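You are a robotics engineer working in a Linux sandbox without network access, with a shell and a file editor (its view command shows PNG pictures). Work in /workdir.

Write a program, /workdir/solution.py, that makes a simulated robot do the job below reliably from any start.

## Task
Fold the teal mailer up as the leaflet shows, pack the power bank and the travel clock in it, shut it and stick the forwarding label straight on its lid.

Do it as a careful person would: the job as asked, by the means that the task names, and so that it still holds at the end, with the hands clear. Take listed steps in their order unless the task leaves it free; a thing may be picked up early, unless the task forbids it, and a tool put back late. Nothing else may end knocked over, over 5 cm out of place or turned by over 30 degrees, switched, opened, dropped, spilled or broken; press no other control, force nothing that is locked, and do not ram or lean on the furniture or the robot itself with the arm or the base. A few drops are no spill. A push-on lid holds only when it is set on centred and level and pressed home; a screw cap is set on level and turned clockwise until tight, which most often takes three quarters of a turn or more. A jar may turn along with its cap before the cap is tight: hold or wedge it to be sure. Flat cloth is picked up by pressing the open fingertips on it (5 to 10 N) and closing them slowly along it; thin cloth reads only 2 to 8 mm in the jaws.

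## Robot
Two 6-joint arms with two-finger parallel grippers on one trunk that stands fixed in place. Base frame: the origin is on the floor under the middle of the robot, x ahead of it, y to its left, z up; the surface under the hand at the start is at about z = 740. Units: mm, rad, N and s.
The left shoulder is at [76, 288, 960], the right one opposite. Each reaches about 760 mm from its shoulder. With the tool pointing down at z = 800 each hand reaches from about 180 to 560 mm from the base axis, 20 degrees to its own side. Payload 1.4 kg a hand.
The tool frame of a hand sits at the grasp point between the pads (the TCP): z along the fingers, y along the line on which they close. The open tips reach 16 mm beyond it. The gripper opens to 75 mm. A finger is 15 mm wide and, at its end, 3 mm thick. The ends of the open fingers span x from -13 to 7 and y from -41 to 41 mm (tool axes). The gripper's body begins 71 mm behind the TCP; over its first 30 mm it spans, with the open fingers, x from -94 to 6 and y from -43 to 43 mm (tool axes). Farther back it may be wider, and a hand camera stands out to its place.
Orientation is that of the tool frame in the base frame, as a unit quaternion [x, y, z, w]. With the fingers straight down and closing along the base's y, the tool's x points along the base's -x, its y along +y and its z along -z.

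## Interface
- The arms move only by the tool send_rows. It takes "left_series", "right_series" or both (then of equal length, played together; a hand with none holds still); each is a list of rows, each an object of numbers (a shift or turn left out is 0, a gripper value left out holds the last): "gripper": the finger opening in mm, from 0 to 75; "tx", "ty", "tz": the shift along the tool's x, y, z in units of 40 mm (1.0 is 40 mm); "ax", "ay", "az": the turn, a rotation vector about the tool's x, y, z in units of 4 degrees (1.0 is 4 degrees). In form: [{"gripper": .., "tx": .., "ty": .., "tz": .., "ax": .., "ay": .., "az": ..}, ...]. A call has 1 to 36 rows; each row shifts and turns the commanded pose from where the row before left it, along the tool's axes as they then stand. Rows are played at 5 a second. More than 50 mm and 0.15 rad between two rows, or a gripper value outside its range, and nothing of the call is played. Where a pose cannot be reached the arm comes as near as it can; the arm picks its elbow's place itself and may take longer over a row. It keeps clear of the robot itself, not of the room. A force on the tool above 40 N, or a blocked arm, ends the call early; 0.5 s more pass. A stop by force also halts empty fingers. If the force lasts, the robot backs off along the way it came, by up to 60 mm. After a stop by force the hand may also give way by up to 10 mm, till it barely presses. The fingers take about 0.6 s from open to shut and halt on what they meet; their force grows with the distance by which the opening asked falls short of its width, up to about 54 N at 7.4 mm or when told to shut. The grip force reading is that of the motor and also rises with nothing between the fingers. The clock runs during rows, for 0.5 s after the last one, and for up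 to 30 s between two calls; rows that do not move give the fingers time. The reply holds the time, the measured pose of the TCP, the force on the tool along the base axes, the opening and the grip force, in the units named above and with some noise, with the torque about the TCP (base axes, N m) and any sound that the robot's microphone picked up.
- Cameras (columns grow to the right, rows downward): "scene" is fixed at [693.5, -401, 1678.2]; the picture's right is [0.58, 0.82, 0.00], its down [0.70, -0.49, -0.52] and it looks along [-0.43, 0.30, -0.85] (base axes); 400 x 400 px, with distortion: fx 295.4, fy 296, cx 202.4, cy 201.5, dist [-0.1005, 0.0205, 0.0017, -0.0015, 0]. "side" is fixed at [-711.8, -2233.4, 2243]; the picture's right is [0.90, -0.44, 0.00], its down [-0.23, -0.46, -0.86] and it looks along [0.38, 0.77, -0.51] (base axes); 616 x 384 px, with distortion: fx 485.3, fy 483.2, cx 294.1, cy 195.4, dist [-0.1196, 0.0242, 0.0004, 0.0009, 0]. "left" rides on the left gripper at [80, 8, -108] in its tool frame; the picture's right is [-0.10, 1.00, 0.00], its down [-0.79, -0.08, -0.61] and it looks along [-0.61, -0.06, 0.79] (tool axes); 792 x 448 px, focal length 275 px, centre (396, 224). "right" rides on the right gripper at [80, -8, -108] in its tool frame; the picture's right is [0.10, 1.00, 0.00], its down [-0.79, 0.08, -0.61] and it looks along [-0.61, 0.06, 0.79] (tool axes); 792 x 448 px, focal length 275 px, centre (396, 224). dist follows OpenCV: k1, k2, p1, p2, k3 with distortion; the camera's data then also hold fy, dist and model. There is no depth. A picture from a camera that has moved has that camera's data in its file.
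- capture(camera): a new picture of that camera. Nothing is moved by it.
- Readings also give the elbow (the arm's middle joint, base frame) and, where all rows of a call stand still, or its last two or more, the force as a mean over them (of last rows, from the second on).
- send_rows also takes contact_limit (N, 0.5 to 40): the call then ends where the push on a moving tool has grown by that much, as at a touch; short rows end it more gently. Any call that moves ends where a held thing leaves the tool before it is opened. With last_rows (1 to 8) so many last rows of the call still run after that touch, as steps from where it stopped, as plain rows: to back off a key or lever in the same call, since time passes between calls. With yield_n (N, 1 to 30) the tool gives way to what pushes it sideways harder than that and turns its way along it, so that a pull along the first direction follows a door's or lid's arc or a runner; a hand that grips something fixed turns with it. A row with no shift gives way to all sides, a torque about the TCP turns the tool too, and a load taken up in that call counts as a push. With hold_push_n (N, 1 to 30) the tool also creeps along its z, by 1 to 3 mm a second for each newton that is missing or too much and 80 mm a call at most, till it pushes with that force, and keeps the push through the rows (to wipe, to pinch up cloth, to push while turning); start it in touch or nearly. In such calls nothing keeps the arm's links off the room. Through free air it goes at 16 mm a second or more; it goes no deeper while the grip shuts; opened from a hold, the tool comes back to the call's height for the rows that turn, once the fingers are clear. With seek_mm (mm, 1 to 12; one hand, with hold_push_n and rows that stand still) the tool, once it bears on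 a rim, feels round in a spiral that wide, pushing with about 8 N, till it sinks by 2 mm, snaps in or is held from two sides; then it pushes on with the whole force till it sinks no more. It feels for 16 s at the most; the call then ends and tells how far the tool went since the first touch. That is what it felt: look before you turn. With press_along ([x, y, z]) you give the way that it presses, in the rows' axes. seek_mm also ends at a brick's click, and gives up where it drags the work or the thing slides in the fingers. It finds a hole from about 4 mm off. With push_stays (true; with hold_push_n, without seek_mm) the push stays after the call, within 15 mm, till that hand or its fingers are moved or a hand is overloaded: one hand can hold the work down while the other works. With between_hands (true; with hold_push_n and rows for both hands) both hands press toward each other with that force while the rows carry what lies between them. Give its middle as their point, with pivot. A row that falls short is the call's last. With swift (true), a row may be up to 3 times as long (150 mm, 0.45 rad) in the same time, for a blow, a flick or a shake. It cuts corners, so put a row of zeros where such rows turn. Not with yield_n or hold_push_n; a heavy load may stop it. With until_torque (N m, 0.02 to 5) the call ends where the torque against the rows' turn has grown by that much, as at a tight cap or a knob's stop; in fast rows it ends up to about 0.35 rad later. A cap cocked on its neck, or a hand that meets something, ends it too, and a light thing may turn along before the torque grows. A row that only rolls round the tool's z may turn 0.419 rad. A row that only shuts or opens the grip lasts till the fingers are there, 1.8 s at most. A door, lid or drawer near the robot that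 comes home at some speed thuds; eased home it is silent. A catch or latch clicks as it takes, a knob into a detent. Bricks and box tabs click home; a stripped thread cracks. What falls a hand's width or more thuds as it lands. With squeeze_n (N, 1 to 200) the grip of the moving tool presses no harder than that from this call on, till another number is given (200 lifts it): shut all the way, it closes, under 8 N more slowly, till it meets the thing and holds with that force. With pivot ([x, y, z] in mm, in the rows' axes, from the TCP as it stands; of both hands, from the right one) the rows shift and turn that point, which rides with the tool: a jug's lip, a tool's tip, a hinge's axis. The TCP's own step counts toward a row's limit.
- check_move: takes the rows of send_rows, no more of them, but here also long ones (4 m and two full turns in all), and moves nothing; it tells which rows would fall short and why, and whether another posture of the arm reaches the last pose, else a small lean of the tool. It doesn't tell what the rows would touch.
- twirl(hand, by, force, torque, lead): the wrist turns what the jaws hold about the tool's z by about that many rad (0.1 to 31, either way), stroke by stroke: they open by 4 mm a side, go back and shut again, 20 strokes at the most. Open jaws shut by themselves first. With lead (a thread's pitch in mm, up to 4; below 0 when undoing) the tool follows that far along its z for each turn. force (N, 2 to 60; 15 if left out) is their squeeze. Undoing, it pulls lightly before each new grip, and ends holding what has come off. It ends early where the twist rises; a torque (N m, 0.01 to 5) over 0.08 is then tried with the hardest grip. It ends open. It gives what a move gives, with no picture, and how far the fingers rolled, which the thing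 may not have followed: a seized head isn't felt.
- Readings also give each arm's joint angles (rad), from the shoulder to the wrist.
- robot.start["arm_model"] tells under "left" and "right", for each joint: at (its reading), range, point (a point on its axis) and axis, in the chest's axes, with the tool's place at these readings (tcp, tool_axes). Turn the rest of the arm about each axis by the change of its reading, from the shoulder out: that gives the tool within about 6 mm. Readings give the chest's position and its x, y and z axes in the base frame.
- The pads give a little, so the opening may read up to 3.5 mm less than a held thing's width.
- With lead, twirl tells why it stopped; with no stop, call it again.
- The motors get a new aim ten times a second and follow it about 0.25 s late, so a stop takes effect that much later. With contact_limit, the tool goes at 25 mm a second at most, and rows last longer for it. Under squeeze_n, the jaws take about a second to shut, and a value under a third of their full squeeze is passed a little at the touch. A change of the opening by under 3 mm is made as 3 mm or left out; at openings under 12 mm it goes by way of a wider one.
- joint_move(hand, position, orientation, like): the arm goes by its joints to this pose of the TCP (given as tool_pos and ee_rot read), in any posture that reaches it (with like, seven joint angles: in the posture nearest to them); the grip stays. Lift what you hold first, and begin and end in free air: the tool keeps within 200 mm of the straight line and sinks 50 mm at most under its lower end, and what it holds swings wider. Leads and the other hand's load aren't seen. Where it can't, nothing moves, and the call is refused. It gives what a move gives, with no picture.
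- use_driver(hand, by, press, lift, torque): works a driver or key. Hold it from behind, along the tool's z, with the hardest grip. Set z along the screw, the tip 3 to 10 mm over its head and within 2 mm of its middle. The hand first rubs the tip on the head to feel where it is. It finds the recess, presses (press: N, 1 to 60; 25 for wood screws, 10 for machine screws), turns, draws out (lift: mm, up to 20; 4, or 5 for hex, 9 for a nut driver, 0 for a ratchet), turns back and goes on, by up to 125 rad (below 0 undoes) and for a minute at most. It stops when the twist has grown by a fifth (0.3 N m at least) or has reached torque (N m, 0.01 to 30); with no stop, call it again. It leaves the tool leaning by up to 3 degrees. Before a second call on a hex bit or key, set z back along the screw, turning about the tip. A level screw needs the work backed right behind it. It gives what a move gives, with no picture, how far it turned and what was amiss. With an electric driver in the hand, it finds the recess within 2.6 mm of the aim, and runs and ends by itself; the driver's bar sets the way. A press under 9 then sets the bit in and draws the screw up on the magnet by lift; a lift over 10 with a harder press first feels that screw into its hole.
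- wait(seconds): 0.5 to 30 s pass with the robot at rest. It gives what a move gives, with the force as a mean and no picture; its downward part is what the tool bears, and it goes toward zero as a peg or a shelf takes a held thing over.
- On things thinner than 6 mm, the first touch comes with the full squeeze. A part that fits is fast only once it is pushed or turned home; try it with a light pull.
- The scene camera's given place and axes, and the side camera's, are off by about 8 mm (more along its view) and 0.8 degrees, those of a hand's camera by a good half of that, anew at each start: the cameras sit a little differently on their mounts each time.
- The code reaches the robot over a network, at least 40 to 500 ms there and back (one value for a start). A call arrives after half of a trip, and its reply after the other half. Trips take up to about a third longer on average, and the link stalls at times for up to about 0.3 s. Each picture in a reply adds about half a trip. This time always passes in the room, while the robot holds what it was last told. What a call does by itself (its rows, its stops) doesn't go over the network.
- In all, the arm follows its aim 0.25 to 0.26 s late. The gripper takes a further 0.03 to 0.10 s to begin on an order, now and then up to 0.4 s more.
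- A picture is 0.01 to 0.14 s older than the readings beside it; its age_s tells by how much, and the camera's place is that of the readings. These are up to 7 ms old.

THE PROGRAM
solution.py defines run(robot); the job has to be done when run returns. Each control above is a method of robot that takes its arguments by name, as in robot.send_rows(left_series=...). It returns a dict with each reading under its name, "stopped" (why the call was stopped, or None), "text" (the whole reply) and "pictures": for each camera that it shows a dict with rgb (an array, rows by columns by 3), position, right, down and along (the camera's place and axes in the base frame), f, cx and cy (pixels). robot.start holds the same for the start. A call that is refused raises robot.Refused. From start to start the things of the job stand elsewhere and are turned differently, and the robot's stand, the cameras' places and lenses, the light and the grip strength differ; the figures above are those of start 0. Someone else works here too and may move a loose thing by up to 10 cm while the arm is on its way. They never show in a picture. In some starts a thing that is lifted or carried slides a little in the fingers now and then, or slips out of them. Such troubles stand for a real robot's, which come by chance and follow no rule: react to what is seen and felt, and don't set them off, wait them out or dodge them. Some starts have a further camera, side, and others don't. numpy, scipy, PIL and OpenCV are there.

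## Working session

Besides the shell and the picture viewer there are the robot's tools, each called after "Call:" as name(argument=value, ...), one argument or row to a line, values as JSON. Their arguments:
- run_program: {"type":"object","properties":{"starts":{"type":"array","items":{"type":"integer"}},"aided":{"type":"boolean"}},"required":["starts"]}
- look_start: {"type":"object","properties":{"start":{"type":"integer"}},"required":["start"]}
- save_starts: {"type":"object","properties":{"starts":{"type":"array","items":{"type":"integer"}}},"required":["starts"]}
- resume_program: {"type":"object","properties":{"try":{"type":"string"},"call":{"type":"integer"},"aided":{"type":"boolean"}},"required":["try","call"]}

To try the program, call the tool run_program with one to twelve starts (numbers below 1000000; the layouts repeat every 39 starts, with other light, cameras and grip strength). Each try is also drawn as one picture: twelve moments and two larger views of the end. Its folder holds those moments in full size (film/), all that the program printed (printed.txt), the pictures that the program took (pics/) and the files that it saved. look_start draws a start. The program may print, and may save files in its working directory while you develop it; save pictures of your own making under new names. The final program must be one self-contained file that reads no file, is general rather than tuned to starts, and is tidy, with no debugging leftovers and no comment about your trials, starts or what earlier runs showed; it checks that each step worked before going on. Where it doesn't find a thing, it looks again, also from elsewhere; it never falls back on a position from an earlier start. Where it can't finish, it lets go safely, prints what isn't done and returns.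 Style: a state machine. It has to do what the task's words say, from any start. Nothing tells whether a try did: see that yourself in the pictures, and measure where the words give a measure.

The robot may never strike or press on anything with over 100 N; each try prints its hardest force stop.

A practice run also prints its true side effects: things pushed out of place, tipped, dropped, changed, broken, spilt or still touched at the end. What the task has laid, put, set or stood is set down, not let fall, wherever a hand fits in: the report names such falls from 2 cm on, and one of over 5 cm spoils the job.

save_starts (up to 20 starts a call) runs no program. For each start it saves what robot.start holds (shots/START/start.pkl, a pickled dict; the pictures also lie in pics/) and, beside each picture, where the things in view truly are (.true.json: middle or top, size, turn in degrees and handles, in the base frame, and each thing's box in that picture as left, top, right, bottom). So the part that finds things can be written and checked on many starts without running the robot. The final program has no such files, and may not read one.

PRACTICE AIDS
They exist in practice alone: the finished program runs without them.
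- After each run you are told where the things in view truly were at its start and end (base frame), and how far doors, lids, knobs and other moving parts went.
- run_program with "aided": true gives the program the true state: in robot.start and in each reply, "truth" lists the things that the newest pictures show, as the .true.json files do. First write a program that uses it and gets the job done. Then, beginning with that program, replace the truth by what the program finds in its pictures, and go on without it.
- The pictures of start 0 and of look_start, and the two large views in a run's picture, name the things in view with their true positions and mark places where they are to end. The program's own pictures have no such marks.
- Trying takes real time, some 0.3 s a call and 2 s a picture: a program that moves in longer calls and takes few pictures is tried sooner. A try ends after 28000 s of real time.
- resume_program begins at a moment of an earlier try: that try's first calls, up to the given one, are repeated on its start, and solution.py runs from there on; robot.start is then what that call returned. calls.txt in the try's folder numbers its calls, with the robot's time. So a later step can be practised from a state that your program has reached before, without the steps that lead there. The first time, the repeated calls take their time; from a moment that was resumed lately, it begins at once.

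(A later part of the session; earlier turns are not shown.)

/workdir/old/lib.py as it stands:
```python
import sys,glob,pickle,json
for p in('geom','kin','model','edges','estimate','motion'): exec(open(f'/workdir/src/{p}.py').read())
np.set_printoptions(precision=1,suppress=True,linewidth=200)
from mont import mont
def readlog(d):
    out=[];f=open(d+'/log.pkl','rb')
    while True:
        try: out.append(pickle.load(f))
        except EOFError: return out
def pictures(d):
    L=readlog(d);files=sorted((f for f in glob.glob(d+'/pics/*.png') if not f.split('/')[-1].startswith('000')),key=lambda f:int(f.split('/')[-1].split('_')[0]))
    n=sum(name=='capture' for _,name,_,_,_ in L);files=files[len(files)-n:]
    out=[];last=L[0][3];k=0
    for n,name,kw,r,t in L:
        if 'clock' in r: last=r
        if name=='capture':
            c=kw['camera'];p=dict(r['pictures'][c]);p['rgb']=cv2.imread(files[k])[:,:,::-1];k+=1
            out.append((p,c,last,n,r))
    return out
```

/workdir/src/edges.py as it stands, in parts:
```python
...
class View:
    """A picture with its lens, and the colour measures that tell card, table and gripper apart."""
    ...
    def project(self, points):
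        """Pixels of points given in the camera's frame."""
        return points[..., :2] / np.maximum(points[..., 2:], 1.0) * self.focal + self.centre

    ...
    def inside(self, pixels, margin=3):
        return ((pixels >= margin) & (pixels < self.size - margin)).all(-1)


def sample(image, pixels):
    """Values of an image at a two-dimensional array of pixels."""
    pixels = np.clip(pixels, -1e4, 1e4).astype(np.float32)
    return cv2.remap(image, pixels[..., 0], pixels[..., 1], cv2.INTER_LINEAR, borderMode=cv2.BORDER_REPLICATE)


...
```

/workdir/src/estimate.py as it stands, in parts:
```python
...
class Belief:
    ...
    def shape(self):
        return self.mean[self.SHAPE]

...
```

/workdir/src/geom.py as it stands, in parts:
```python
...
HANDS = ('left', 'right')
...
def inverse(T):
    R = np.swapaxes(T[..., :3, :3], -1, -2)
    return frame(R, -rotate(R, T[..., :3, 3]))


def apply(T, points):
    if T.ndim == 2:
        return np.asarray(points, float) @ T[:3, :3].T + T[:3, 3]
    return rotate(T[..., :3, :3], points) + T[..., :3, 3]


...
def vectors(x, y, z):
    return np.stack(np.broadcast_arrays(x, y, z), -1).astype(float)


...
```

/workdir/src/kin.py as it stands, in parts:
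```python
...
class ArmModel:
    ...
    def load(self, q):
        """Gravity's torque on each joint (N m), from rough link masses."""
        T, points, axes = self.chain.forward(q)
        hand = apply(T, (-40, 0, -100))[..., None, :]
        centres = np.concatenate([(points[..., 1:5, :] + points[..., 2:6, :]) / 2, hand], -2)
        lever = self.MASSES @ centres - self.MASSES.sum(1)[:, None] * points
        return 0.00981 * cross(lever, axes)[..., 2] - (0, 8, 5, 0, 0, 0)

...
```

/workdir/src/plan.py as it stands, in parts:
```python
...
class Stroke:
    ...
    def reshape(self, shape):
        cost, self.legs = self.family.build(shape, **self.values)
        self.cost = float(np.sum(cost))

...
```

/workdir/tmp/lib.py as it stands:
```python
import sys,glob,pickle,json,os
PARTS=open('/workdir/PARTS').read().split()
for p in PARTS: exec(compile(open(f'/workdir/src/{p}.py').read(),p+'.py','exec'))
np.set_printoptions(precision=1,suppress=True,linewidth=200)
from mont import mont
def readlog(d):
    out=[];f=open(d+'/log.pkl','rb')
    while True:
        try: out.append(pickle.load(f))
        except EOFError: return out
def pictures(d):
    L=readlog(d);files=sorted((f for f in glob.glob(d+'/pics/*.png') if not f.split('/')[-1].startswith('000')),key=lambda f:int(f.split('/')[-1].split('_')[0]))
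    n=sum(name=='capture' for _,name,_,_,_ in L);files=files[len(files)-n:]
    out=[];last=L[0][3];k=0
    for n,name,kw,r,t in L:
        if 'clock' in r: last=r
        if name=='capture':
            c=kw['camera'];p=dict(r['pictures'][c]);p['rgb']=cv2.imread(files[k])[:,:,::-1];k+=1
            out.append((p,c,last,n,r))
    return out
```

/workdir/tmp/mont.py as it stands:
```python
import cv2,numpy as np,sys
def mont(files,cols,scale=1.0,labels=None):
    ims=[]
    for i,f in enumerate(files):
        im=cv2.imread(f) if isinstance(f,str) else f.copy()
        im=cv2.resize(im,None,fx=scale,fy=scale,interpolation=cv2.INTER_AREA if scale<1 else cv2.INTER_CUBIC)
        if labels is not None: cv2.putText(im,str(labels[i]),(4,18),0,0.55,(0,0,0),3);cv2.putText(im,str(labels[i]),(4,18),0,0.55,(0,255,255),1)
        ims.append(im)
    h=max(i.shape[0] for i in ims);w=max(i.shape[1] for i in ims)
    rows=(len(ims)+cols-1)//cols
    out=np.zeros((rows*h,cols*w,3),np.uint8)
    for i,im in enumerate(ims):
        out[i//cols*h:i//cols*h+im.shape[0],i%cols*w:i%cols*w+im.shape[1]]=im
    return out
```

View /workdir/tmp/a.png

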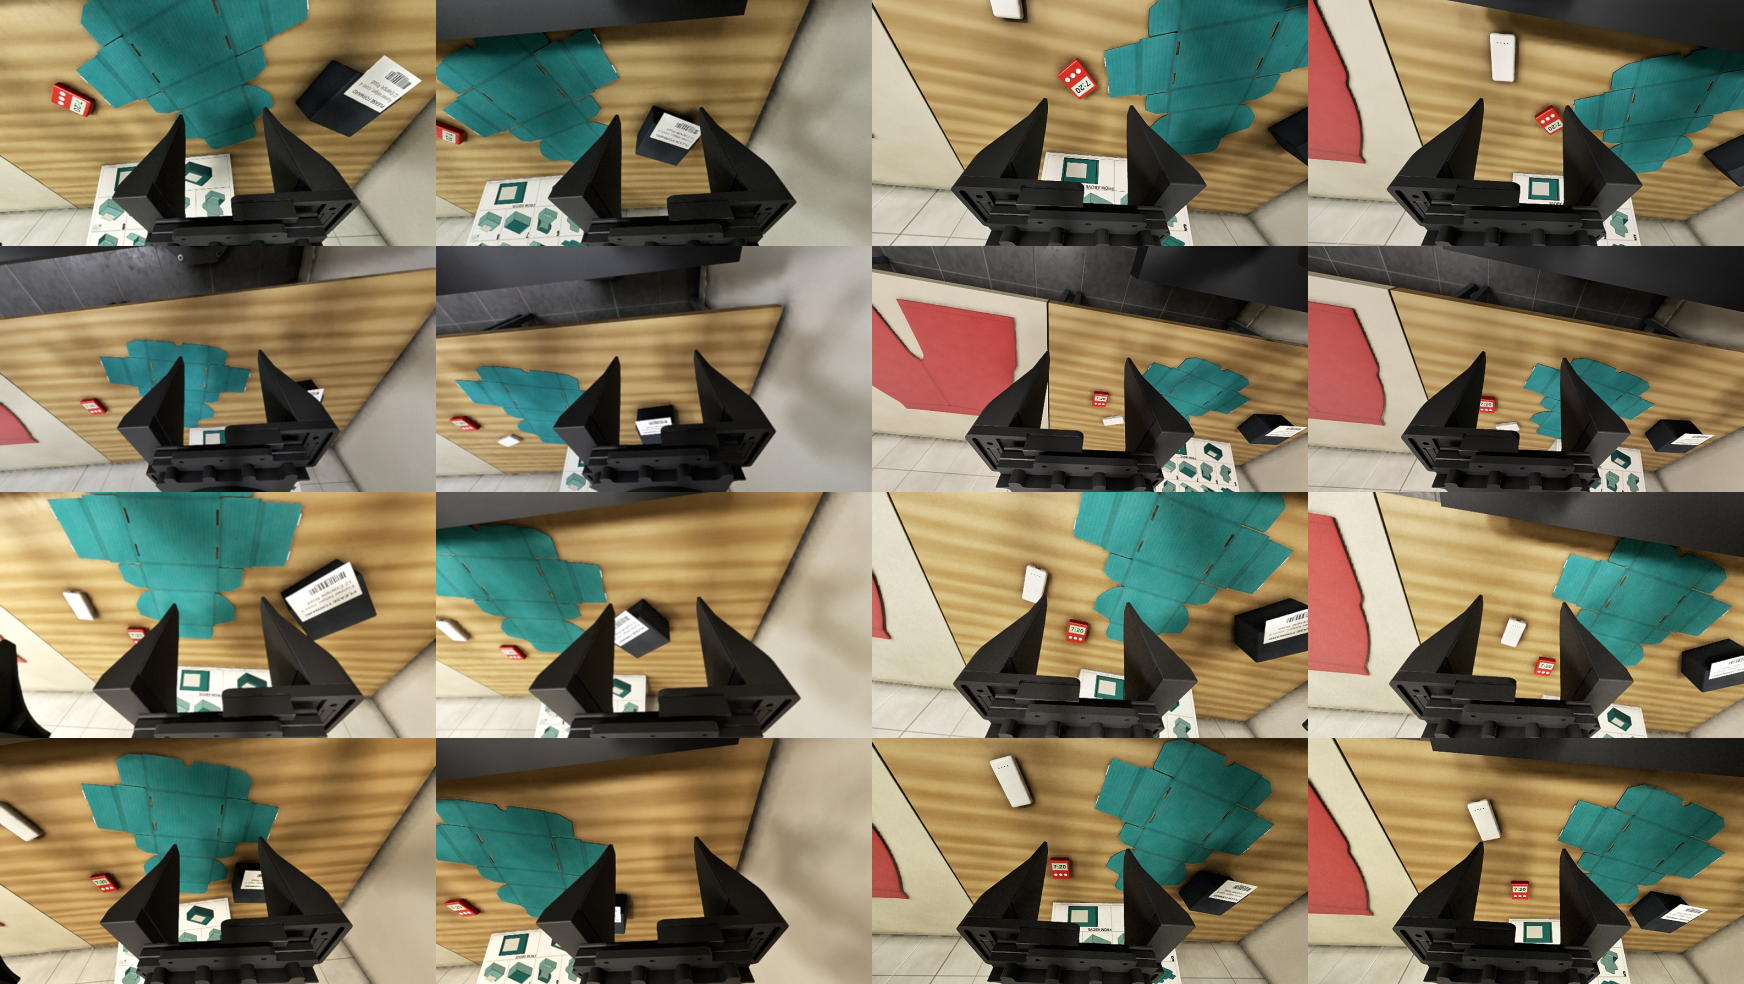

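```bash
cd /workdir/tmp; cat > c1.py <<'E'
from lib import *
rows={k:[] for k in ('wood','teal','bank','clock','label','feeder','finger')}
for s in sorted(map(int,os.listdir('../shots'))):
    T={}
    for cam in ('scene','side','left','right'):
        f=f'../shots/{s}/pics/000_{cam}.true.json'
        if os.path.exists(f):
            for t in json.load(open(f))['things']: T.setdefault(t['name'],t)
    st=pickle.load(open(f'../shots/{s}/start.pkl','rb'))
    def p(n): t=T.get(n); return '%4d %4d %4d'%(*t['centre'][:2],t['yaw']) if t else '      ?       '
    print('%2d'%s,'M',p('teal mailer'),'| B',p('power bank'),'| C',p('travel clock'),'| L',p('forwarding label'),'| z',round(st['left_tool_pos'][2]))
    for cam in HANDS:
        v=View(st['pictures'][cam])
        def col(P):
            px=v.project(apply(inverse(v.stated),P))
            if v.inside(px,8) and (px[1]<180 or abs(px[0]-396)>260): x,y=px.astype(int); return np.median(v.rgb[y-2:y+3,x-2:x+3].reshape(-1,3),0)
        for k,n in (('teal','teal mailer'),('bank','power bank')):
            if n in T:
                c=col(np.array(T[n]['centre']))
                if c is not None: rows[k].append(c)
        rows['finger'].append(np.median(v.rgb[270:290,290:310].reshape(-1,3),0))
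        m=(v.wood>.2)&(v.teal>-.25); rows['wood'].append(np.median(v.rgb[m],0))
for k,r in rows.items():
    if not r: continue
    r=np.array(r,float);R,G,Bl=r.T
    print(k,len(r),'bright',np.percentile(r.max(1),[0,5,50,95,100]),'teal',100*np.percentile((G-R)/(G+R+20),[0,5,50,95,100]),'wood',100*np.percentile((R-Bl)/(R+Bl+40),[0,5,50,95,100]))
E
python3 c1.py
```

```text
 0 M  290   27  -71 | B  243 -371  -86 | C  377 -241  -43 | L  371  370 -119 | z 954
 1 M  382  100  -96 | B  653 -256  -89 | C  351 -306  148 | L  413  431  -84 | z 1002
 2 M  462   54 -120 | B  536 -214 -172 | C  294 -224  139 | L  518  338  -56 | z 1009
 3 M  458   48  -90 | B  457 -260  -92 | C  588 -161  -71 | L  588  305  -66 | z 979
 4 M  295   94 -133 | B  542 -280 -101 | C  344 -200   43 | L  298  472 -109 | z 954
 5 M  384    2 -111 | B  559 -241  -22 | C  378 -275   93 | L  374  431 -105 | z 955
 6 M  368  -40  -69 | B  574 -422  136 | C  410 -395 -167 | L  415  307  -52 | z 957
 7 M  417    8  -67 | B  436 -331 -121 | C  243 -221  133 | L  430  365 -106 | z 1001
 8 M  458   80   45 | B  518 -213   36 | C  386 -248 -105 | L  404  456  -69 | z 992
 9 M  479  -70 -103 | B  702 -319   24 | C  575 -404   93 | L  551  298  -84 | z 956
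10 M  392  -75   45 | B  610 -389  -19 | C  425 -365 -131 | L  349  339 -125 | z 956
11 M  364  -42  -17 | B  398 -447  -84 | C  387 -299  105 | L  273  384  -94 | z 952
12 M  288  -25  -98 | B  426 -331 -103 | C  550 -218   86 | L  399  234  -55 | z 1010
13 M  319   43  -98 | B  480 -292 -128 | C  643 -163  102 | L  335  374  -62 | z 995
14 M  329   78  -43 | B  543 -220  126 | C  297 -249  152 | L  433  411 -112 | z 954
15 M  446   79   -3 | B  509 -249  -55 | C  343 -341  -69 | L  330  414  -68 | z 955
16 M  461   49 -101 | B  460 -263  132 | C  686 -264   80 | L  543  396  -95 | z 1001
17 M  340  125 -151 | B  374 -309   52 | C  254 -141  -82 | L  368  493 -123 | z 993
18 M  365   21  -35 | B  504 -402  -60 | C  326 -241 -143 | L  293  383 -120 | z 1010
19 M  400  108  175 | B  579 -174  -86 | C  351 -274 -131 | L  551  350 -109 | z 983
20 M  416   50 -107 | B  567 -238    3 | C  681 -166  -28 | L  613  314 -115 | z 954
21 M  359  -44   -7 | B  381 -235    6 | C  233 -259  163 | L  271  440  -68 | z 980
22 M  366  197  163 | B  421 -286  127 | C  274 -292  -46 | L  445  377  -94 | z 976
23 M  295  163  -92 | B  360  -89  140 | C  477  -44   68 | L  397  482  -98 | z 954
24 M  384  -31 -106 | B  515 -336  -32 | C  399 -296   58 | L  595  299  -96 | z 954
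25 M  466  130 -158 | B  556 -201   54 | C  391 -182   66 | L  511  358  -93 | z 954
26 M  529 -103  110 | B  565 -385 -141 | C  416 -341  -21 | L  394  299  -92 | z 985
27 M  419   38  -66 | B  486 -333  -20 | C  607 -186  -49 | L  633  386  -85 | z 990
28 M  448   -4  -83 | B  649 -199 -128 | C  608 -341   82 | L  481  314  -80 | z 989
29 M  335  -11 -104 | B  290 -408  -74 | C  512 -321   93 | L  510  161 -101 | z 956
30 M  427  -73  -93 | B  673 -256   63 | C  545 -278  -41 | L  448  387 -103 | z 955
31 M  352  -17  -76 | B  556 -159  -26 | C  563 -282  -51 | L  521  319  -84 | z 954
32 M  332  161 -120 | B  474 -108  144 | C  330 -201  163 | L  524  448 -112 | z 953
33 M  349   77 -118 | B  413 -165  -57 | C  278 -231 -124 | L  484  396  -89 | z 1006
34 M  417  -26 -120 | B  588 -297 -177 | C  507 -442  -10 | L  557  295 -127 | z 990
35 M  391  -80   40 | B  301 -326   49 | C  493 -264 -136 | L  494  319  -63 | z 977
36 M  438   11  -87 | B  653 -282  103 | C  426 -262   89 | L  403  357  -72 | z 999
37 M  377    9  -84 | B  685 -129 -148 | C  367 -344  -83 | L  504  278 -104 | z 955
38 M  387   95  -94 | B  583 -214  152 | C  637  -88 -104 | L  617  310  -62 | z 956
wood 78 bright [106.  135.8 174.  202.4 224. ] teal [-17.1 -14.  -11.   -8.3  -5.5] wood [22.8 25.8 32.1 36.5 39.3]
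teal 47 bright [ 71.   80.  123.  172.2 181. ] teal [34.6 38.1 41.7 47.3 50.3] wood [-47.4 -41.2 -34.3 -28.6 -27.7]
bank 14 bright [ 79.  104.3 244.5 255.  255. ] teal [-18.7 -16.7  -1.    0.1   0.4] wood [ 0.   0.7  3.7 37.8 38.5]
finger 78 bright [  9.   11.   22.   44.1 190. ] teal [-16.7 -13.6  -7.4   0.    2.3] wood [ 5.1  6.4 15.5 28.1 36.1]
```

```bash
cd /workdir/tmp; cat > g1.py <<'E'
from lib import *
def truths(s):
    T={}
    for cam in ('scene','side','left','right'):
        f=f'/workdir/shots/{s}/pics/000_{cam}.true.json'
        if os.path.exists(f):
            for t in json.load(open(f))['things']: T.setdefault(t['name'],t)
    return T
if __name__=='__main__':
  xs,ys=np.arange(900,50,-4.),np.arange(750,-750,-4.)
  G=vectors(xs[:,None],ys[None],740)
  out=[]
  for s in range(39):
    st=pickle.load(open(f'../shots/{s}/start.pkl','rb'))
    im=np.zeros(G.shape[:2]+(3,),np.uint8);free=np.zeros(G.shape[:2],bool)
    for cam in ('left','right','scene'):
        v=View(st['pictures'][cam]);P=apply(inverse(v.stated),G);px=v.project(P);ok=v.inside(px)&(P[...,2]>20)
        c=sample(v.rgb,px);w=(sample(v.wood,px)>.19)&(sample(v.teal,px)>-.22)&(c.max(-1)>45)|(sample(v.teal,px)>.25)
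        put=ok&(w|~free);im[put]=c[put];free|=ok&w
    for x in (200,400,600): cv2.line(im,(0,(900-x)//4),(375,(900-x)//4),(255,0,255),1)
    for y in (-500,0,500): cv2.line(im,((750-y)//4,0),((750-y)//4,220),(255,0,255),1)
    out.append(im[...,::-1].copy())
  cv2.imwrite('a.png',mont(out,5,1.0,[str(i) for i in range(39)]))
  print(sorted(truths(0)))
E
python3 g1.py
```

```text
['forwarding label', 'power bank', 'teal mailer', 'teal mailer back wall', 'teal mailer front wall', 'teal mailer inside', 'teal mailer left back ear', 'teal mailer left lid wing', 'teal mailer left outer wall', 'teal mailer left wall top', 'teal mailer lid', 'teal mailer right front ear', 'teal mailer right inner wall', 'teal mailer right outer wall', 'teal mailer right wall top', 'travel clock']
```

View /workdir/tmp/a.png

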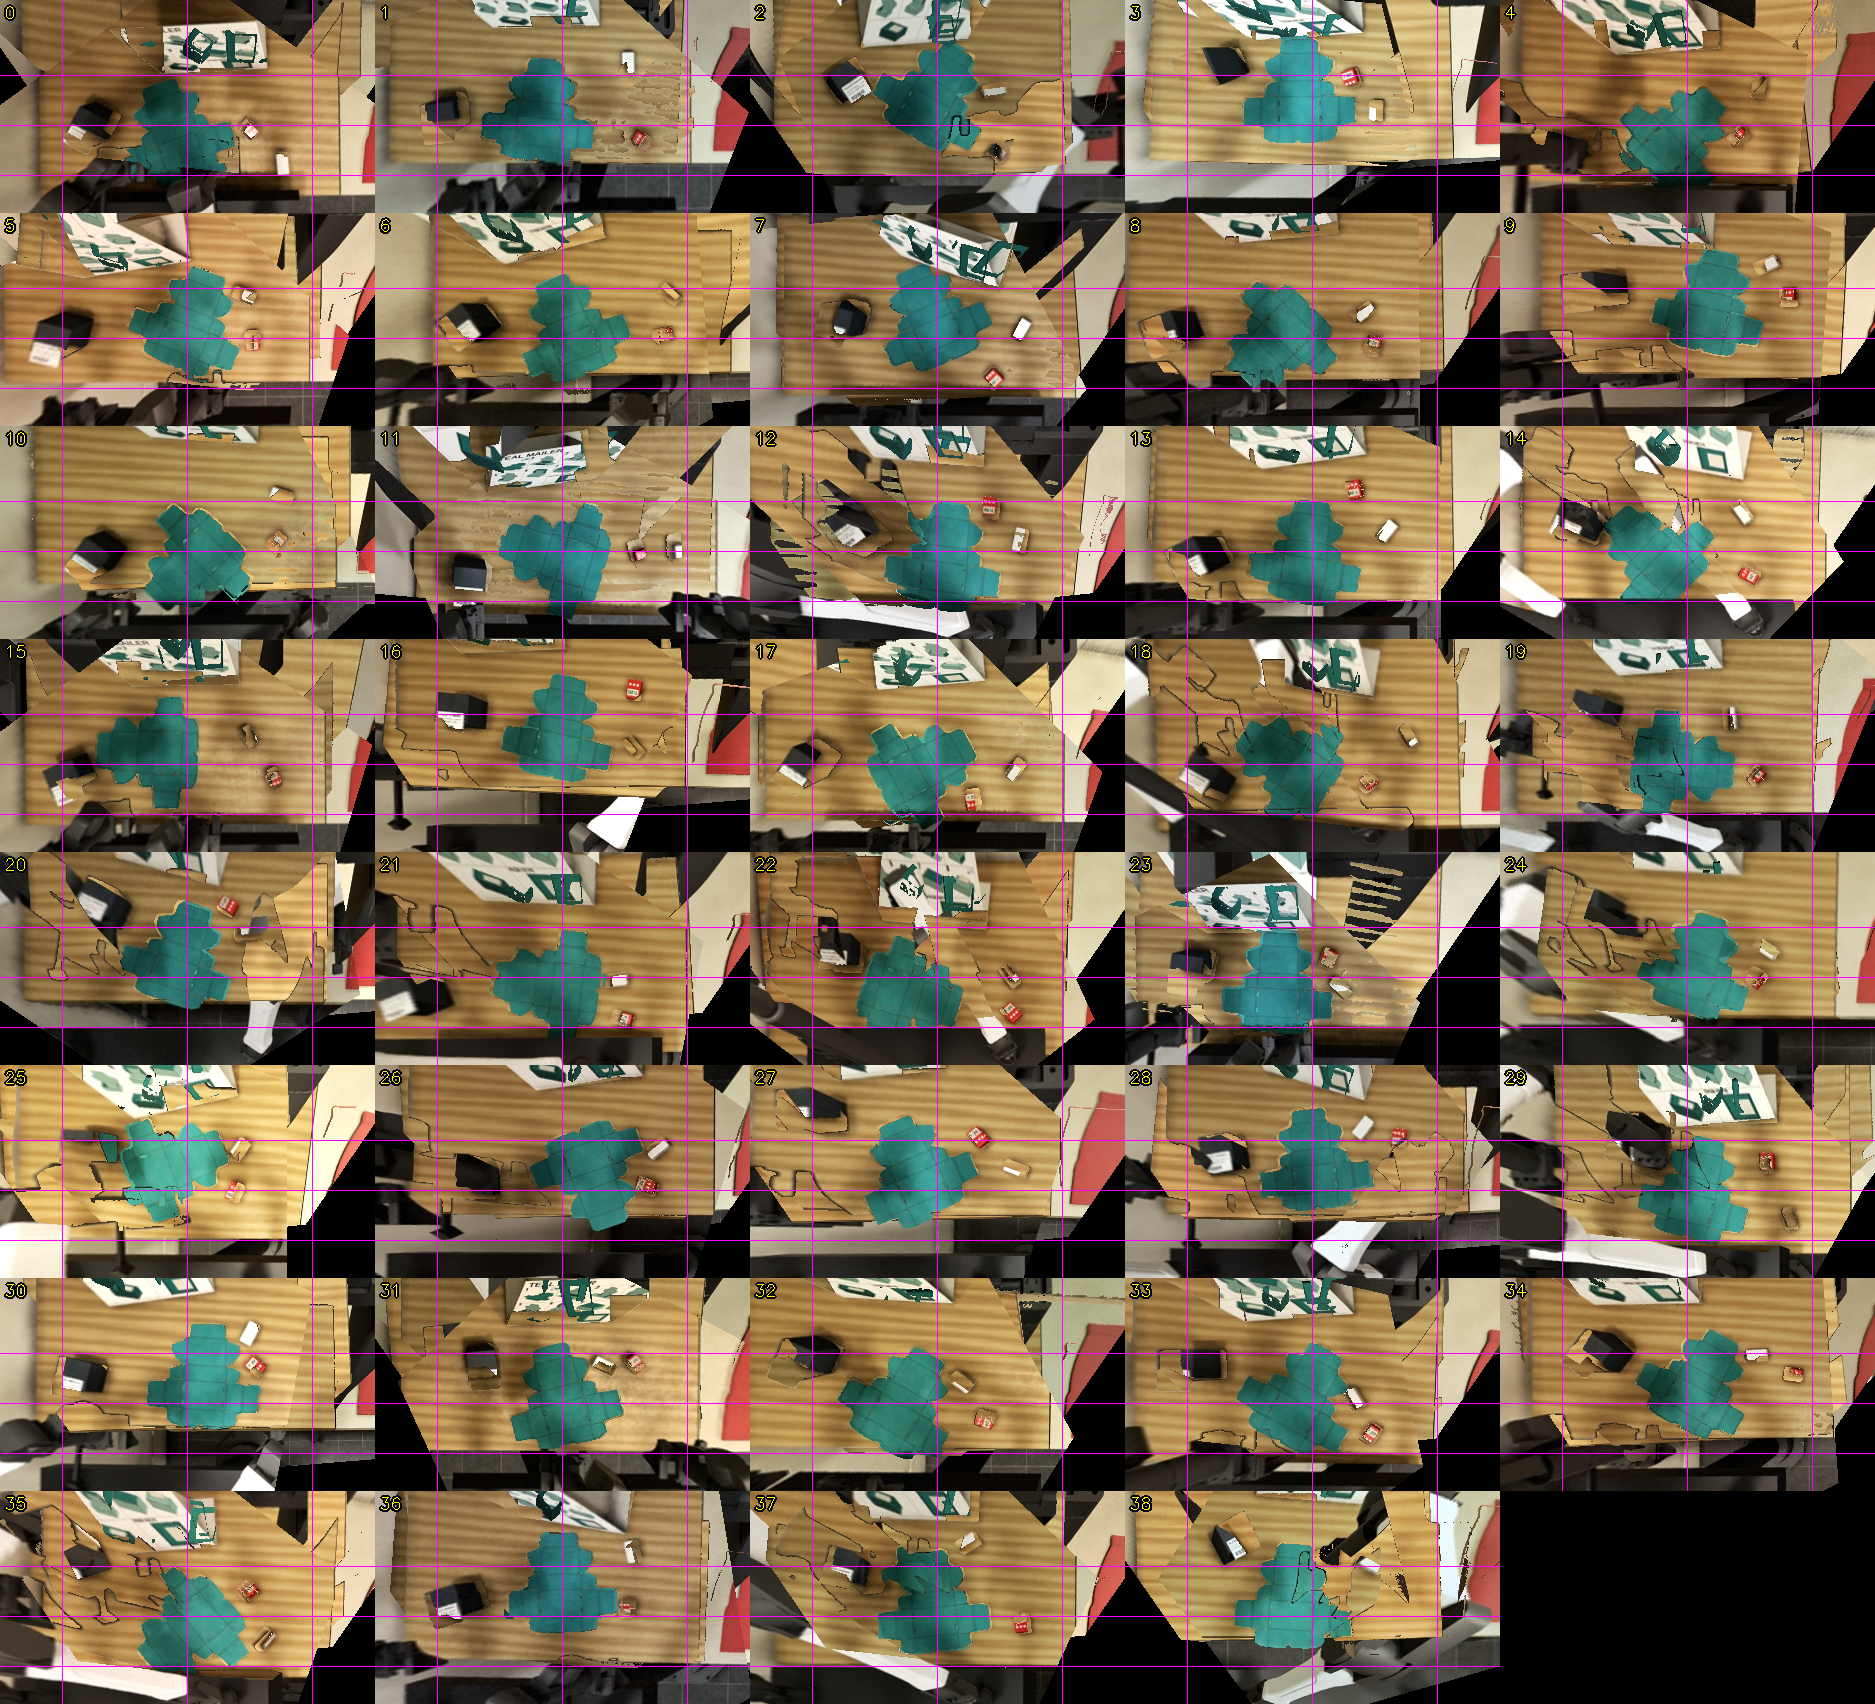

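```bash
cd /workdir; ls old old/*/ | head -60; ls runs/044_start34 runs/046_start34; for r in 044 046 047 060; do echo == $r; cut -c1-200 runs/${r}_start34/dev.txt | head -42; done
```

```text
old:
exp_092.py
lib.py
plan.py
src1

old/src1/:
body.py
dev.py
edges.py
estimate.py
geom.py
kin.py
lab.py
lab2.py
model.py
motion.py
runs/044_start34:
calls.txt
ck_ear1.pkl
ck_ear2.pkl
dev.txt
film
film.png
log.pkl
pics
printed.txt
solution.py

runs/046_start34:
calls.txt
ck_front.pkl
ck_half.pkl
dev.txt
film
film.png
log.pkl
pics
printed.txt
solution.py
== 044
40 chose left {'side': 1, 'lean': 10, 'roll': 35, 'along': 76} margin 11 0.0s
42 look left 316 401 0.26 [ 413.7  -24.3 -119.8] true [417.0, -26.0, 741.0] -120.0
48 shut [-17.3  76.4  -0.7] [51.7 76.3 -3. ] w 69.0 F [ 4.  -2.3 14.2] | [417.0, -25.0, 742.0] -120.0 0 
50 top [-17.1  76.3  -0.3] [28.1 75.2 32.2] w 55.7 F [ 2.4  2.6 14. ] | [417.0, -27.0, 742.0] -120.0 0 front_earL=11
52 back [-14.6  76.6  -0.2] [36.1 76.8 13.2] w 52.5 F [ 0.7 -4.1 13.3] | [417.0, -26.0, 742.0] -120.0 0 front_earL=11
55 look left 293 376 0.29 [ 414.5  -23.2 -119.9] true [417.0, -27.0, 742.0] -120.0
55 done [-20.9  76.   55.5] [53.4 76.3 65.2] w 75.0 F [-0.6  1.  -2.2] | [417.0, -27.0, 742.0] -120.0 0 front_earL=11
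55 checkpoint ear1
63 shut [-14.4  79.6  -0.3] [50.1 79.6 -2.2] w 64.5 F [ 2.7  3.4 17.2] | [417.0, -25.0, 742.0] -120.0 0 front_earL=12
65 roll 10.0 [-8.9 78.9  0.3] [48.2 78.7 11.8] w 58.2 F [ 2.   0.2 14.7] | [417.0, -25.0, 742.0] -120.0 0 front_earL=27
67 roll 20.0 [-5.1 79.4  0.6] [39.6 79.  19.5] w 48.6 F [ 2.   2.3 16. ] | [416.0, -28.0, 742.0] -119.0 0 front_earL=35
69 roll 30.0 [-5.6 79.4  1. ] [34.8 78.9 27.4] w 48.3 F [ 3.1  1.2 14.7] | [416.0, -28.0, 742.0] -120.0 0 front_earL=46
71 roll 40.0 [-6.4 79.1  0.9] [28.8 78.4 33.8] w 48.2 F [ 3.9  1.6 13.7] | [416.0, -28.0, 742.0] -120.0 0 front_earL=56
73 roll 40 [-6.6 78.9  1.7] [28.6 78.3 34.5] w 48.2 F [-0.2 -7.5 11.3] | [416.0, -28.0, 742.0] -120.0 0 front_earL=56
75 roll 20.0 [-5.3 79.4  0.9] [44.1 79.6 23.6] w 54.4 F [-0.1 -3.  13.9] | [416.0, -28.0, 742.0] -120.0 0 front_earL=26
77 roll 13.333333333333334 [-5.1 79.4  0.8] [65.1 80.  24.8] w 74.2 F [ 1.8 -2.8 14.6] | [416.0, -28.0, 742.0] -120.0 0 front_earL=23
79 look left 276 366 0.2 [ 413.4  -25.4 -119.2] true [416.0, -29.0, 742.0] -119.0
79 done [-14.   76.6  55.4] [60.2 76.4 66.5] w 75.0 F [-0.7  0.5 -2.2] | [416.0, -29.0, 742.0] -119.0 0 front_earL=23
79 checkpoint ear2
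79 chose left {'x': 0, 'y': 0, 'facing': 90, 'lean': 10} margin 16 0.0s
87 0 0 [103.2  -0.6   5.9] [-3.5  3.1 -2. ]
88 0 15 [116.9  -2.3   4.5] [-4.6  2.5 -2.7]
89 0 30 [131.7  -1.7   5.6] [-5.5  1.4 -1.8]
90 0 45 [147.1  -1.9   5.8] [-3.7  2.1 -1.9]
91 0 60 [161.3  -2.5   6. ] [-4.7  2.1 -2.2]
92 0 30 [130.2  -2.4   6.7] [ 5.1 -1.6  1.6]
93 0 0 [98.6 -0.3  7.8] [ 4.7 -2.   0.9]
96 8 0 [101.6   0.5  -0.4] [ 3.1 -1.6  5.2]
97 8 15 [102.2   0.6  -0.4] [-6.3  2.   7.1]
98 8 30 [105.4   0.5  -0.1] [-6.8 -0.8  3.9]
99 8 45 [113.1   1.7  -0.2] [-7.   0.6  3.8]
100 8 60 [122.5   3.4  -0.2] [-6.7  0.3  5.2]
101 8 30 [122.1   4.   -1. ] [ 2.5 -1.4  9.7]
102 8 0 [119.9   3.6  -0.9] [ 5.6 -0.9  9.3]
103 end | [416.0, -29.0, 741.0] -119.0 0 front_earL=23
== 046
79 chose right {'x': 0, 'y': 0, 'facing': 180, 'lean': 10} margin 17 0.0s
84 look left 259 296 0.2 [ 412.7  -26.2 -119.1] true [416.0, -29.0, 741.0] -119.0
90 in tip [21.3 96.1 15.4] r 26 a 36 w 36.0 F [ 2.3 -1.2 -3.3] | [416.0, -29.0, 741.0] -119.0 0 front_earL=23
92 shut tip [21.3 92.6 21.9] r 31 a 46 w 2.1 F [ 0.8 -1.   0.2] | [416.0, -29.0, 741.0] -119.0 0 front_earL=45
99 dragged tip [-106.3  -94.9   22.6] w 2.1 F [ 0.6 -0.9  0.1] | [390.0, -59.0, 742.0] -109.0 0 front_earL=45
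99 margin 11.06488945736701
101 over tip [  -5.4 -114.7   43.6] r 44 a 97 w 2.1 F [3.4 2.5 3.3] | [398.0, -66.0, 745.0] -111.0 2 back=2 back_earL=1 front=68 front_earL=11 outerL=1 wingL=1
103 over tip [  -4.8 -114.1   42.3] r 43 a 96 w 2.1 F [-0.1  1.1  2.2] | [394.0, -65.0, 743.0] -110.0 1 back=1 back_earL=1 front=79 front_earL=4 outerL=1 wingL=1
105 over tip [  -7.7 -113.6   43.9] r 45 a 100 w 2.1 F [3.7 3.  2.9] | [395.0, -65.0, 744.0] -110.0 2 back=2 back_earL=1 front=87 outerL=1 wingL=1
107 back tip [  14.7 -110.7   41. ] r 44 a 70 w 2.1 F [-3.3 -1.7 -2. ] | [383.0, -61.0, 741.0] -111.0 0 back_earL=1 front=54 front_earL=25 outerL=1 wingL=1
111 look left 236 315 0.2 [ 384.   -58.6 -111.2] true [383.0, -61.0, 742.0] -111.0
111 folded | [383.0, -61.0, 742.0] -111.0 0 back_earL=1 front=45 front_earL=18 outerL=1 wingL=1
112 checkpoint half
112 chose right {'side': 1, 'lean': 40, 'along': -25, 'slope': 46} margin 5 0.1s
114 look right 111 121 0.19 [ 382.6  -58.9 -111. ] true [383.0, -61.0, 742.0] -111.0
119 in tip [ 23.2 -24.3  30.2] r 38 a 52 w 36.0 F [ 1.5 -0.4  3. ] | [383.0, -61.0, 742.0] -111.0 0 back_earL=1 front=45 front_earL=18 outerL=1
121 shut tip [ 28.6 -25.1  26.2] r 39 a 42 w 2.6 F [-0.2  3.3  3.2] | [384.0, -60.0, 742.0] -110.0 0 back_earL=1 front=46 front_earL=18
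123 over tip [-31.2 -35.   37.2] r 49 a 130 w 2.6 F [3.9 1.9 1.9] | [402.0, -55.0, 746.0] -111.0 2 back=1 back_earL=1 back_earR=1 front=117 front_earL=18 innerL=2 outerL=-7 outerR=1 topL=3
125 over tip [-38.6 -35.   29. ] r 48 a 143 w 2.6 F [3.6 1.9 4.1] | [397.0, -55.0, 744.0] -111.0 1 back=1 back_earL=1 back_earR=1 front=134 front_earL=3 front_earR=-2 innerL=1 outerL=-3 outerR=1 topL=
127 over tip [-45.6 -37.4  35.3] r 58 a 142 w 2.9 F [ 2.4 -0.8  7.9] | [400.0, -54.0, 750.0] -112.0 8 back=8 back_earL=1 back_earR=1 front=142 front_earL=-10 front_earR=-10 innerL=1 outerR=1 topL=1
129 back tip [  6.  -23.6  35.9] r 36 a 80 w 2.6 F [-2.1 -3.4 -2. ] | [386.0, -60.0, 743.0] -111.0 1 back_earL=1 back_earR=1 front=86 front_earL=-3 front_earR=-4 innerL=1 outerR=1 topL=1
133 look right 196 214 0.17 [ 383.   -59.  -111.2] true [385.0, -59.0, 742.0] -111.0
133 folded | [385.0, -59.0, 742.0] -111.0 0 back_earL=1 back_earR=1 front=80 front_earL=-3 front_earR=-4 topL=1
134 checkpoint front
== 047
134 carry left {'side': array([-1.]), 'lean': array([15.]), 'along': array([0.])} 13.75
136 look left 194 229 0.21 [ 382.9  -58.3  741.4   -0.    -0.  -111.4] true [385.0, -59.0, 742.0] -111.0
143 clamped tip [  3.2 -62.8  36.7] w 2.6 F [-4.1  3.6  0.5] | [385.0, -59.0, 742.0] -111.0 0 back_earL=1 back_earR=1 front=81 front_earL=-3 front_earR=-4 innerL=1 topL=1
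148 shifted tip [  2.6 -64.4  36.5] w 2.6 F [-2.9  3.6  1.2] | [420.0, 21.0, 742.0] -125.0 0 back_earL=1 back_earR=1 front=82 front_earL=-3 front_earR=-4 innerL=1 topL=1
148 checkpoint clamped
153 shifted tip [  2.8 -62.7  35.5] w 2.6 F [ 3.8 -1.  -1. ] | [421.0, 21.0, 765.0] -125.0 6 back=1 back_earL=1 back_earR=1 front=76 front_earL=-3 front_earR=-4 innerL=1 topL=1
155 look right 197 321 0.26 [ 419.3   19.5  767.2   -4.9    0.  -124.8] true [421.0, 21.0, 765.0] -125.0
159 in tip [25.7 98.1  7.6] r 27 a 17 w 53.4 F [ 6.  -5.9  6.5] | [420.0, 22.0, 763.0] -124.0 6 back=1 back_earR=2 front=76 front_earL=-3 front_earR=-4 lid=1 wingR=1
161 shut tip [17.7 98.5 23. ] r 29 a 52 w 1.8 F [-0.7  2.9 -1.5] | [423.0, 30.0, 761.0] -123.0 7 back_earR=49 front=75 front_earL=-3 front_earR=-4 lid=5 wingR=1
163 down tip [18.8 97.3 34.6] r 39 a 61 w 1.8 F [1.4 5.1 1.3] | [421.0, 30.0, 744.0] -123.0 2 back=-5 back_earR=48 front=85 front_earL=-3 front_earR=-4 lid=4 outerR=1 wingR=1
168 over tip [ -23.5 -107.4   44.1] r 50 a 118 w 1.8 F [1.2 0.4 2.6] | [417.0, 42.0, 742.0] -121.0 0 back=122 back_earR=-14 front=78 front_earR=-4 tuck=1 wingR=1
170 over tip [ -31.9 -105.1   41.5] r 52 a 128 w 1.8 F [-0.5 -1.2  7. ] | [419.0, 43.0, 742.0] -122.0 0 back=138 back_earR=-19 front=78 front_earR=-4 tuck=1 wingR=1
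172 over tip [ -34.9 -102.2   43. ] r 55 a 129 w 2.4 F [-1.3 -2.   8.6] | [419.0, 43.0, 742.0] -122.0 0 back=144 back_earR=-25 front=78 front_earR=-4 tuck=1 wingR=1
174 back tip [   6.1 -113.1   42.4] r 43 a 82 w 1.8 F [-1.6 -0.7  3.8] | [436.0, 32.0, 750.0] -124.0 4 back=86 back_earR=4 front=78 front_earR=-4 outerR=3 topR=1 tuck=1 wingR=1
178 look right 373 430 0.33 [ 435.4   33.8  741.4    0.    -0.  -124.4] true [436.0, 31.0, 741.0] -124.0
178 folded | [436.0, 31.0, 741.0] -124.0 0 back=78 back_earR=3 front=78 front_earR=-4 outerR=1 topR=1 tuck=1 wingR=1
179 checkpoint back
== 060
112 chose right {'side': 1, 'lean': 40, 'along': -25, 'slope': 46} margin 5 0.1s
114 look right 114 120 0.15 [ 381.9  -58.9  741.4   -0.    -0.  -110.9] true [383.0, -61.0, 742.0] -111.0
120 in tip [ 21.4 -22.5  27.4] r 35 a 52 w 36.0 F [1.  1.8 3.5] | [383.0, -61.0, 742.0] -111.0 0 f=45 feL=18
122 shut tip [ 26.  -25.4  25.5] r 36 a 45 w 2.6 F [-0.   1.5  3.5] | [384.0, -59.0, 742.0] -111.0 0 f=46 feL=18
124 over tip [-47.7 -36.1  28.6] r 56 a 149 w 2.9 F [ 2.1 -1.3 10.7] | [405.0, -55.0, 746.0] -111.0 4 f=144 feL=-12 feR=-12
126 iron tip [-41.2 -29.9  13.7] r 43 a 162 w 2.6 F [-4.5 -3.7 16.9] | [397.0, -58.0, 741.0] -110.0 0 f=150 feL=-34 feR=-32
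128 dwell tip [-41.2 -29.9  13.7] r 43 a 162 w 2.6 F [-4.5 -3.7 16.9] | [394.0, -58.0, 741.0] -111.0 0 f=153 feL=-47 feR=-47
130 dwell tip [-41.2 -29.9  13.7] r 43 a 162 w 2.6 F [-4.5 -3.7 16.9] | [394.0, -59.0, 741.0] -111.0 0 f=154 feL=-50 feR=-50
132 dwell tip [-41.2 -29.9  13.7] r 43 a 162 w 2.6 F [-4.5 -3.7 16.9] | [393.0, -59.0, 741.0] -111.0 0 f=154 feL=-51 feR=-51
134 back tip [  0.3 -23.   34.9] r 35 a 90 w 2.6 F [-2.3 -2.8 -1.3] | [383.0, -59.0, 744.0] -110.0 1 f=94 feL=-26 feR=-28
138 look right 211 223 0.26 [ 381.1  -59.6  741.4   -0.    -0.  -109.4] true [384.0, -59.0, 742.0] -110.0
138 folded | [384.0, -59.0, 742.0] -110.0 0 f=92 feL=-26 feR=-28
139 checkpoint front
139 carry left {'side': array([-1.]), 'lean': array([15.]), 'along': array([-20.])} 13.75
141 look left 191 232 0.24 [ 380.1  -58.3  741.4   -0.    -0.  -109.6] true [384.0, -59.0, 742.0] -110.0
148 clamped tip [-17.5 -52.8  37.1] w 2.6 F [1.4 0.4 3.8] | [383.0, -58.0, 742.0] -109.0 0 f=95 feL=-26 feR=-28
151 shifted tip [-18.  -51.9  37.2] w 2.6 F [ 5.  -2.1  1.6] | [423.0, 20.0, 742.0] -124.0 0 f=95 feL=-26 feR=-28
151 checkpoint clamped
156 shifted tip [-18.1 -56.3  34. ] w 2.6 F [-1.7  1.4 -2.4] | [420.0, 22.0, 763.0] -125.0 6 f=89 feL=-26 feR=-28
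158 look right 209 345 0.24 [ 419.2   20.6  765.3   -4.8   -0.  -124.8] true [421.0, 21.0, 763.0] -125.0
163 in tip [25.3 97.1  8.8] r 27 a 19 w 54.1 F [ 5.8 -4.9  5.6] | [422.0, 21.0, 764.0] -125.0 6 f=88 feL=-26 feR=-28
165 shut tip [19.8 97.3 22.7] r 30 a 49 w 1.8 F [ 1.3 -0.4 -2.1] | [424.0, 28.0, 762.0] -124.0 9 beR=49 f=86 feL=-26 feR=-28
167 down tip [19.7 96.4 33.2] r 39 a 59 w 1.8 F [2.1 5.2 2.2] | [422.0, 29.0, 745.0] -123.0 1 beR=49 f=96 feL=-26 feR=-28
170 checkpoint bitten
173 over tip [ -35.3 -103.1   41.8] r 55 a 130 w 2.6 F [ 0.5 -2.2  9.2] | [418.0, 44.0, 745.0] -121.0 3 b=144 beL=-15 beR=-21 f=91 feR=-28
175 iron tip [ -38.5 -107.8   31.8] r 50 a 140 w 2.6 F [ 1.4 -1.5 14.4] | [418.0, 42.0, 745.0] -122.0 2 b=147 beL=-25 beR=-24 f=91 feR=-28
177 dwell tip [ -38.5 -107.8   31.8] r 50 a 140 w 2.6 F [ 1.4 -1.5 14.4] | [418.0, 42.0, 750.0] -122.0 6 b=148 beL=-28 beR=-26 f=91 feR=-28 oR=6
179 dwell tip [ -38.5 -107.8   31.8] r 50 a 140 w 2.6 F [ 1.4 -1.5 14.4] | [418.0, 41.0, 754.0] -122.0 8 b=148 beL=-28 beR=-28 f=92 feR=-28 oR=8
181 dwell tip [ -38.5 -107.8   31.8] r 50 a 140 w 2.6 F [ 1.4 -1.5 14.4] | [418.0, 41.0, 756.0] -122.0 10 b=148 beL=-28 beR=-28 f=95 feR=-28 oR=10
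183 back tip [   5.7 -113.9   40.7] r 41 a 82 w 1.8 F [-1.5 -0.9  4.7] | [433.0, 31.0, 758.0] -122.0 7 b=92 f=92 feR=-28
187 look right 393 497 0.34 [ 429.8   30.8  741.4    0.    -0.  -122.6] true [432.0, 30.0, 742.0] -123.0
187 folded | [432.0, 30.0, 742.0] -123.0 0 b=88 f=92 feR=-28
188 checkpoint back
```

```bash
cd /workdir; for r in 044 046 060 061; do echo "== $r"; awk '/^def trial/,0' runs/${r}_start34/solution.py | cut -c1-330; done; grep -n "def pinch(" -A16 runs/044_start34/solution.py | head -0
```

```text
== 044
def trial(robot):
    L = Lab(robot, '/workdir/runs/042_start34/ck_cal.pkl')
    L.extra['off'] = np.array([-3, 1, 0.])
    h = L.pinch('front_earL', 35, (10,), (76,)); L.save('ear1')
    if L.belief.angle('front_earL') < 1: L.belief.expect('front_earL', 18, 1)
    ratchet(L, 'front_earL', h, 1, 10, 78, 40, 30); L.save('ear2')
    # friction test
    hold = L.choose(Family(hold_stroke(['outerL', 'floor'], (-100, 0)), x=[0], y=[0], facing=range(0, 360, 30), lean=[10, 25]), hands=['left']); L.hold(hold)
    L.rig.move('left', L.belief.box() @ hold.legs['press'].poses[-1], forces=15 * -UP, rest=1)
    arm = L.arms['right']; R = rot_z(20) @ DOWN; p = apply(L.belief.box(), (100, 0, 0))
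    L.travel('right', placed(R, p + 40 * UP, TIP_END), 0)
    for z, f in ((8, 0), (0, 8)):
        L.rig.move('right', placed(R, p + z * UP, TIP_END), rest=1); L.rig.move('right', [placed(R, p + z * UP, TIP_END)] * 2, forces=f * -UP, rest=2)
        for d in (0, 15, 30, 45, 60, 30, 0):
            L.rig.move('right', placed(R, p + z * UP + d * unit([-1, -.3, 0]) * -1 * 0 + d * apply(frame(L.belief.box()[:3, :3]), (1, 0, 0)), TIP_END), forces=f * -UP, step=6, rest=2)
            L.say(f, d, L.tip('right'), L.belief.box()[:3, :3].T @ arm.force)
    L.state('end', cams=['scene'])
== 046
def trial(robot):
    L = Lab(robot, '/workdir/runs/044_start34/ck_ear2.pkl')
    L.extra['off'] = np.array([-3, 1, 0.]); L.belief.expect('front', 0, .1)
    w = Stroke(Family(wall_stroke('front_earL', 92, 52), side=[1], lean=[40], along=[98], slope=[45], middle=[0], last=[0]), 0, 'left', L.belief.shape)
    hold = L.choose(Family(hold_stroke(['outerR', 'floor', 'topR', 'innerR'], (100, 0)), x=[0], y=[0], facing=[180], lean=[10]), hands=['right'])
    L.hold(hold); L.bite(w, 'front_earL'); L.unhold(hold); L.home(hold.hand)
    L.drag(w, 390, -58, -109)
    L.planner.rate(w, L.belief.box()); L.say('margin', w.margin)
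    L.fold(w, 'front'); L.home(w.hand); L.save('half')
    if L.belief.angle('front') < 5: L.belief.expect('front', 48, 1)
    w = L.choose(Family(flap_stroke('front'), side=(1, -1), lean=range(-30, 50, 10), along=(-50, -25, 0, 25, 50), slope=[round(L.belief.angle('front'))]))
    L.bite(w, 'front'); L.fold(w, 'front'); L.home(w.hand); L.save('front')
== 060
def trial(robot):
    L = Lab(robot, '/workdir/runs/046_start34/ck_half.pkl'); L.extra['cam'] = 'scene'
    w = L.choose(Family(flap_stroke('front'), side=(1, -1), lean=range(-30, 50, 10), along=(-50, -25, 25, 50), slope=[round(L.belief.angle('front'))]))
    L.bite(w, 'front'); L.fold(w, 'front'); L.home(w.hand); L.save('front')
    L.carry(420, 20, -125, ['left'], True, [-1], [-20, 0], [15]); L.save('clamped')
    L.shift(lift=30)
    w = Stroke(Family(wall_stroke('back_earR', aloft=True), side=[-1], lean=[-26], along=[100], slope=[50], middle=[0], last=[-25]), 0, 'right', L.belief.shape)
    L.bite(w, 'back_earR')
    i = L.belief.PLACE.start
    for k, v, sp in ((2, 741.4, .05), (3, 0, .02), (4, 0, .02)): L.belief.reset(i + k, v, sp)
    w.reshape(BLANK.changed(L.belief.shape, back=0))
    box = L.belief.box()
    a = L.rig.along('left', box @ L.extra['grip'], step=8); b = L.rig.along('right', box @ w.legs['shut'].poses, step=8)
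    L.rig.play({'left': a, 'right': b}, rest=2); L.probe('down', w, 'back_earR')
    L.rig.grip('left', 30); L.rig.move('left', L.arms['left'].tool @ frame(None, (0, 0, -65))); L.belief.expect('back_earR', 50, 1); L.home('left'); L.save('bitten')
    L.fold(w, 'back'); L.home('right'); L.save('back')
== 061
def trial(robot):
    L = Lab(robot, '/workdir/runs/060_start34/ck_back.pkl'); L.extra['cam'] = 'scene'
    h = L.carry(420, 20, -106, ['left'], True, [-1], [-40], [30]); L.upright(88)
    hold = [Family(clamp_stroke('front'), side=[-1], lean=[30], along=[-40])]
    w, _ = L.pair(pokes('front_earR'), hold); L.poke(w, 'front_earR'); L.home('right'); L.shift(420, 20, -120, press=7)
    w, _ = L.pair(low('back_earR', 160), hold); L.poke(w, 'back_earR'); L.home('right'); L.shift(420, 0, -90); L.unclamp(); L.home('left'); L.save('right')
    h = L.carry(420, -20, -74, ['right'], True, [1], [40], [30]); L.upright(88)
    hold = [Family(clamp_stroke('front'), side=[1], lean=[30], along=[40])]
    w, _ = L.pair(pokes('front_earL'), hold); L.poke(w, 'front_earL'); L.home('left'); L.shift(420, -20, -60, press=7)
    w, _ = L.pair(low('back_earL', 160), hold); L.poke(w, 'back_earL'); L.home('left'); L.shift(420, 20, -92); L.unclamp(); L.home('right'); L.sync('right'); L.state('four'); L.save('four')
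```

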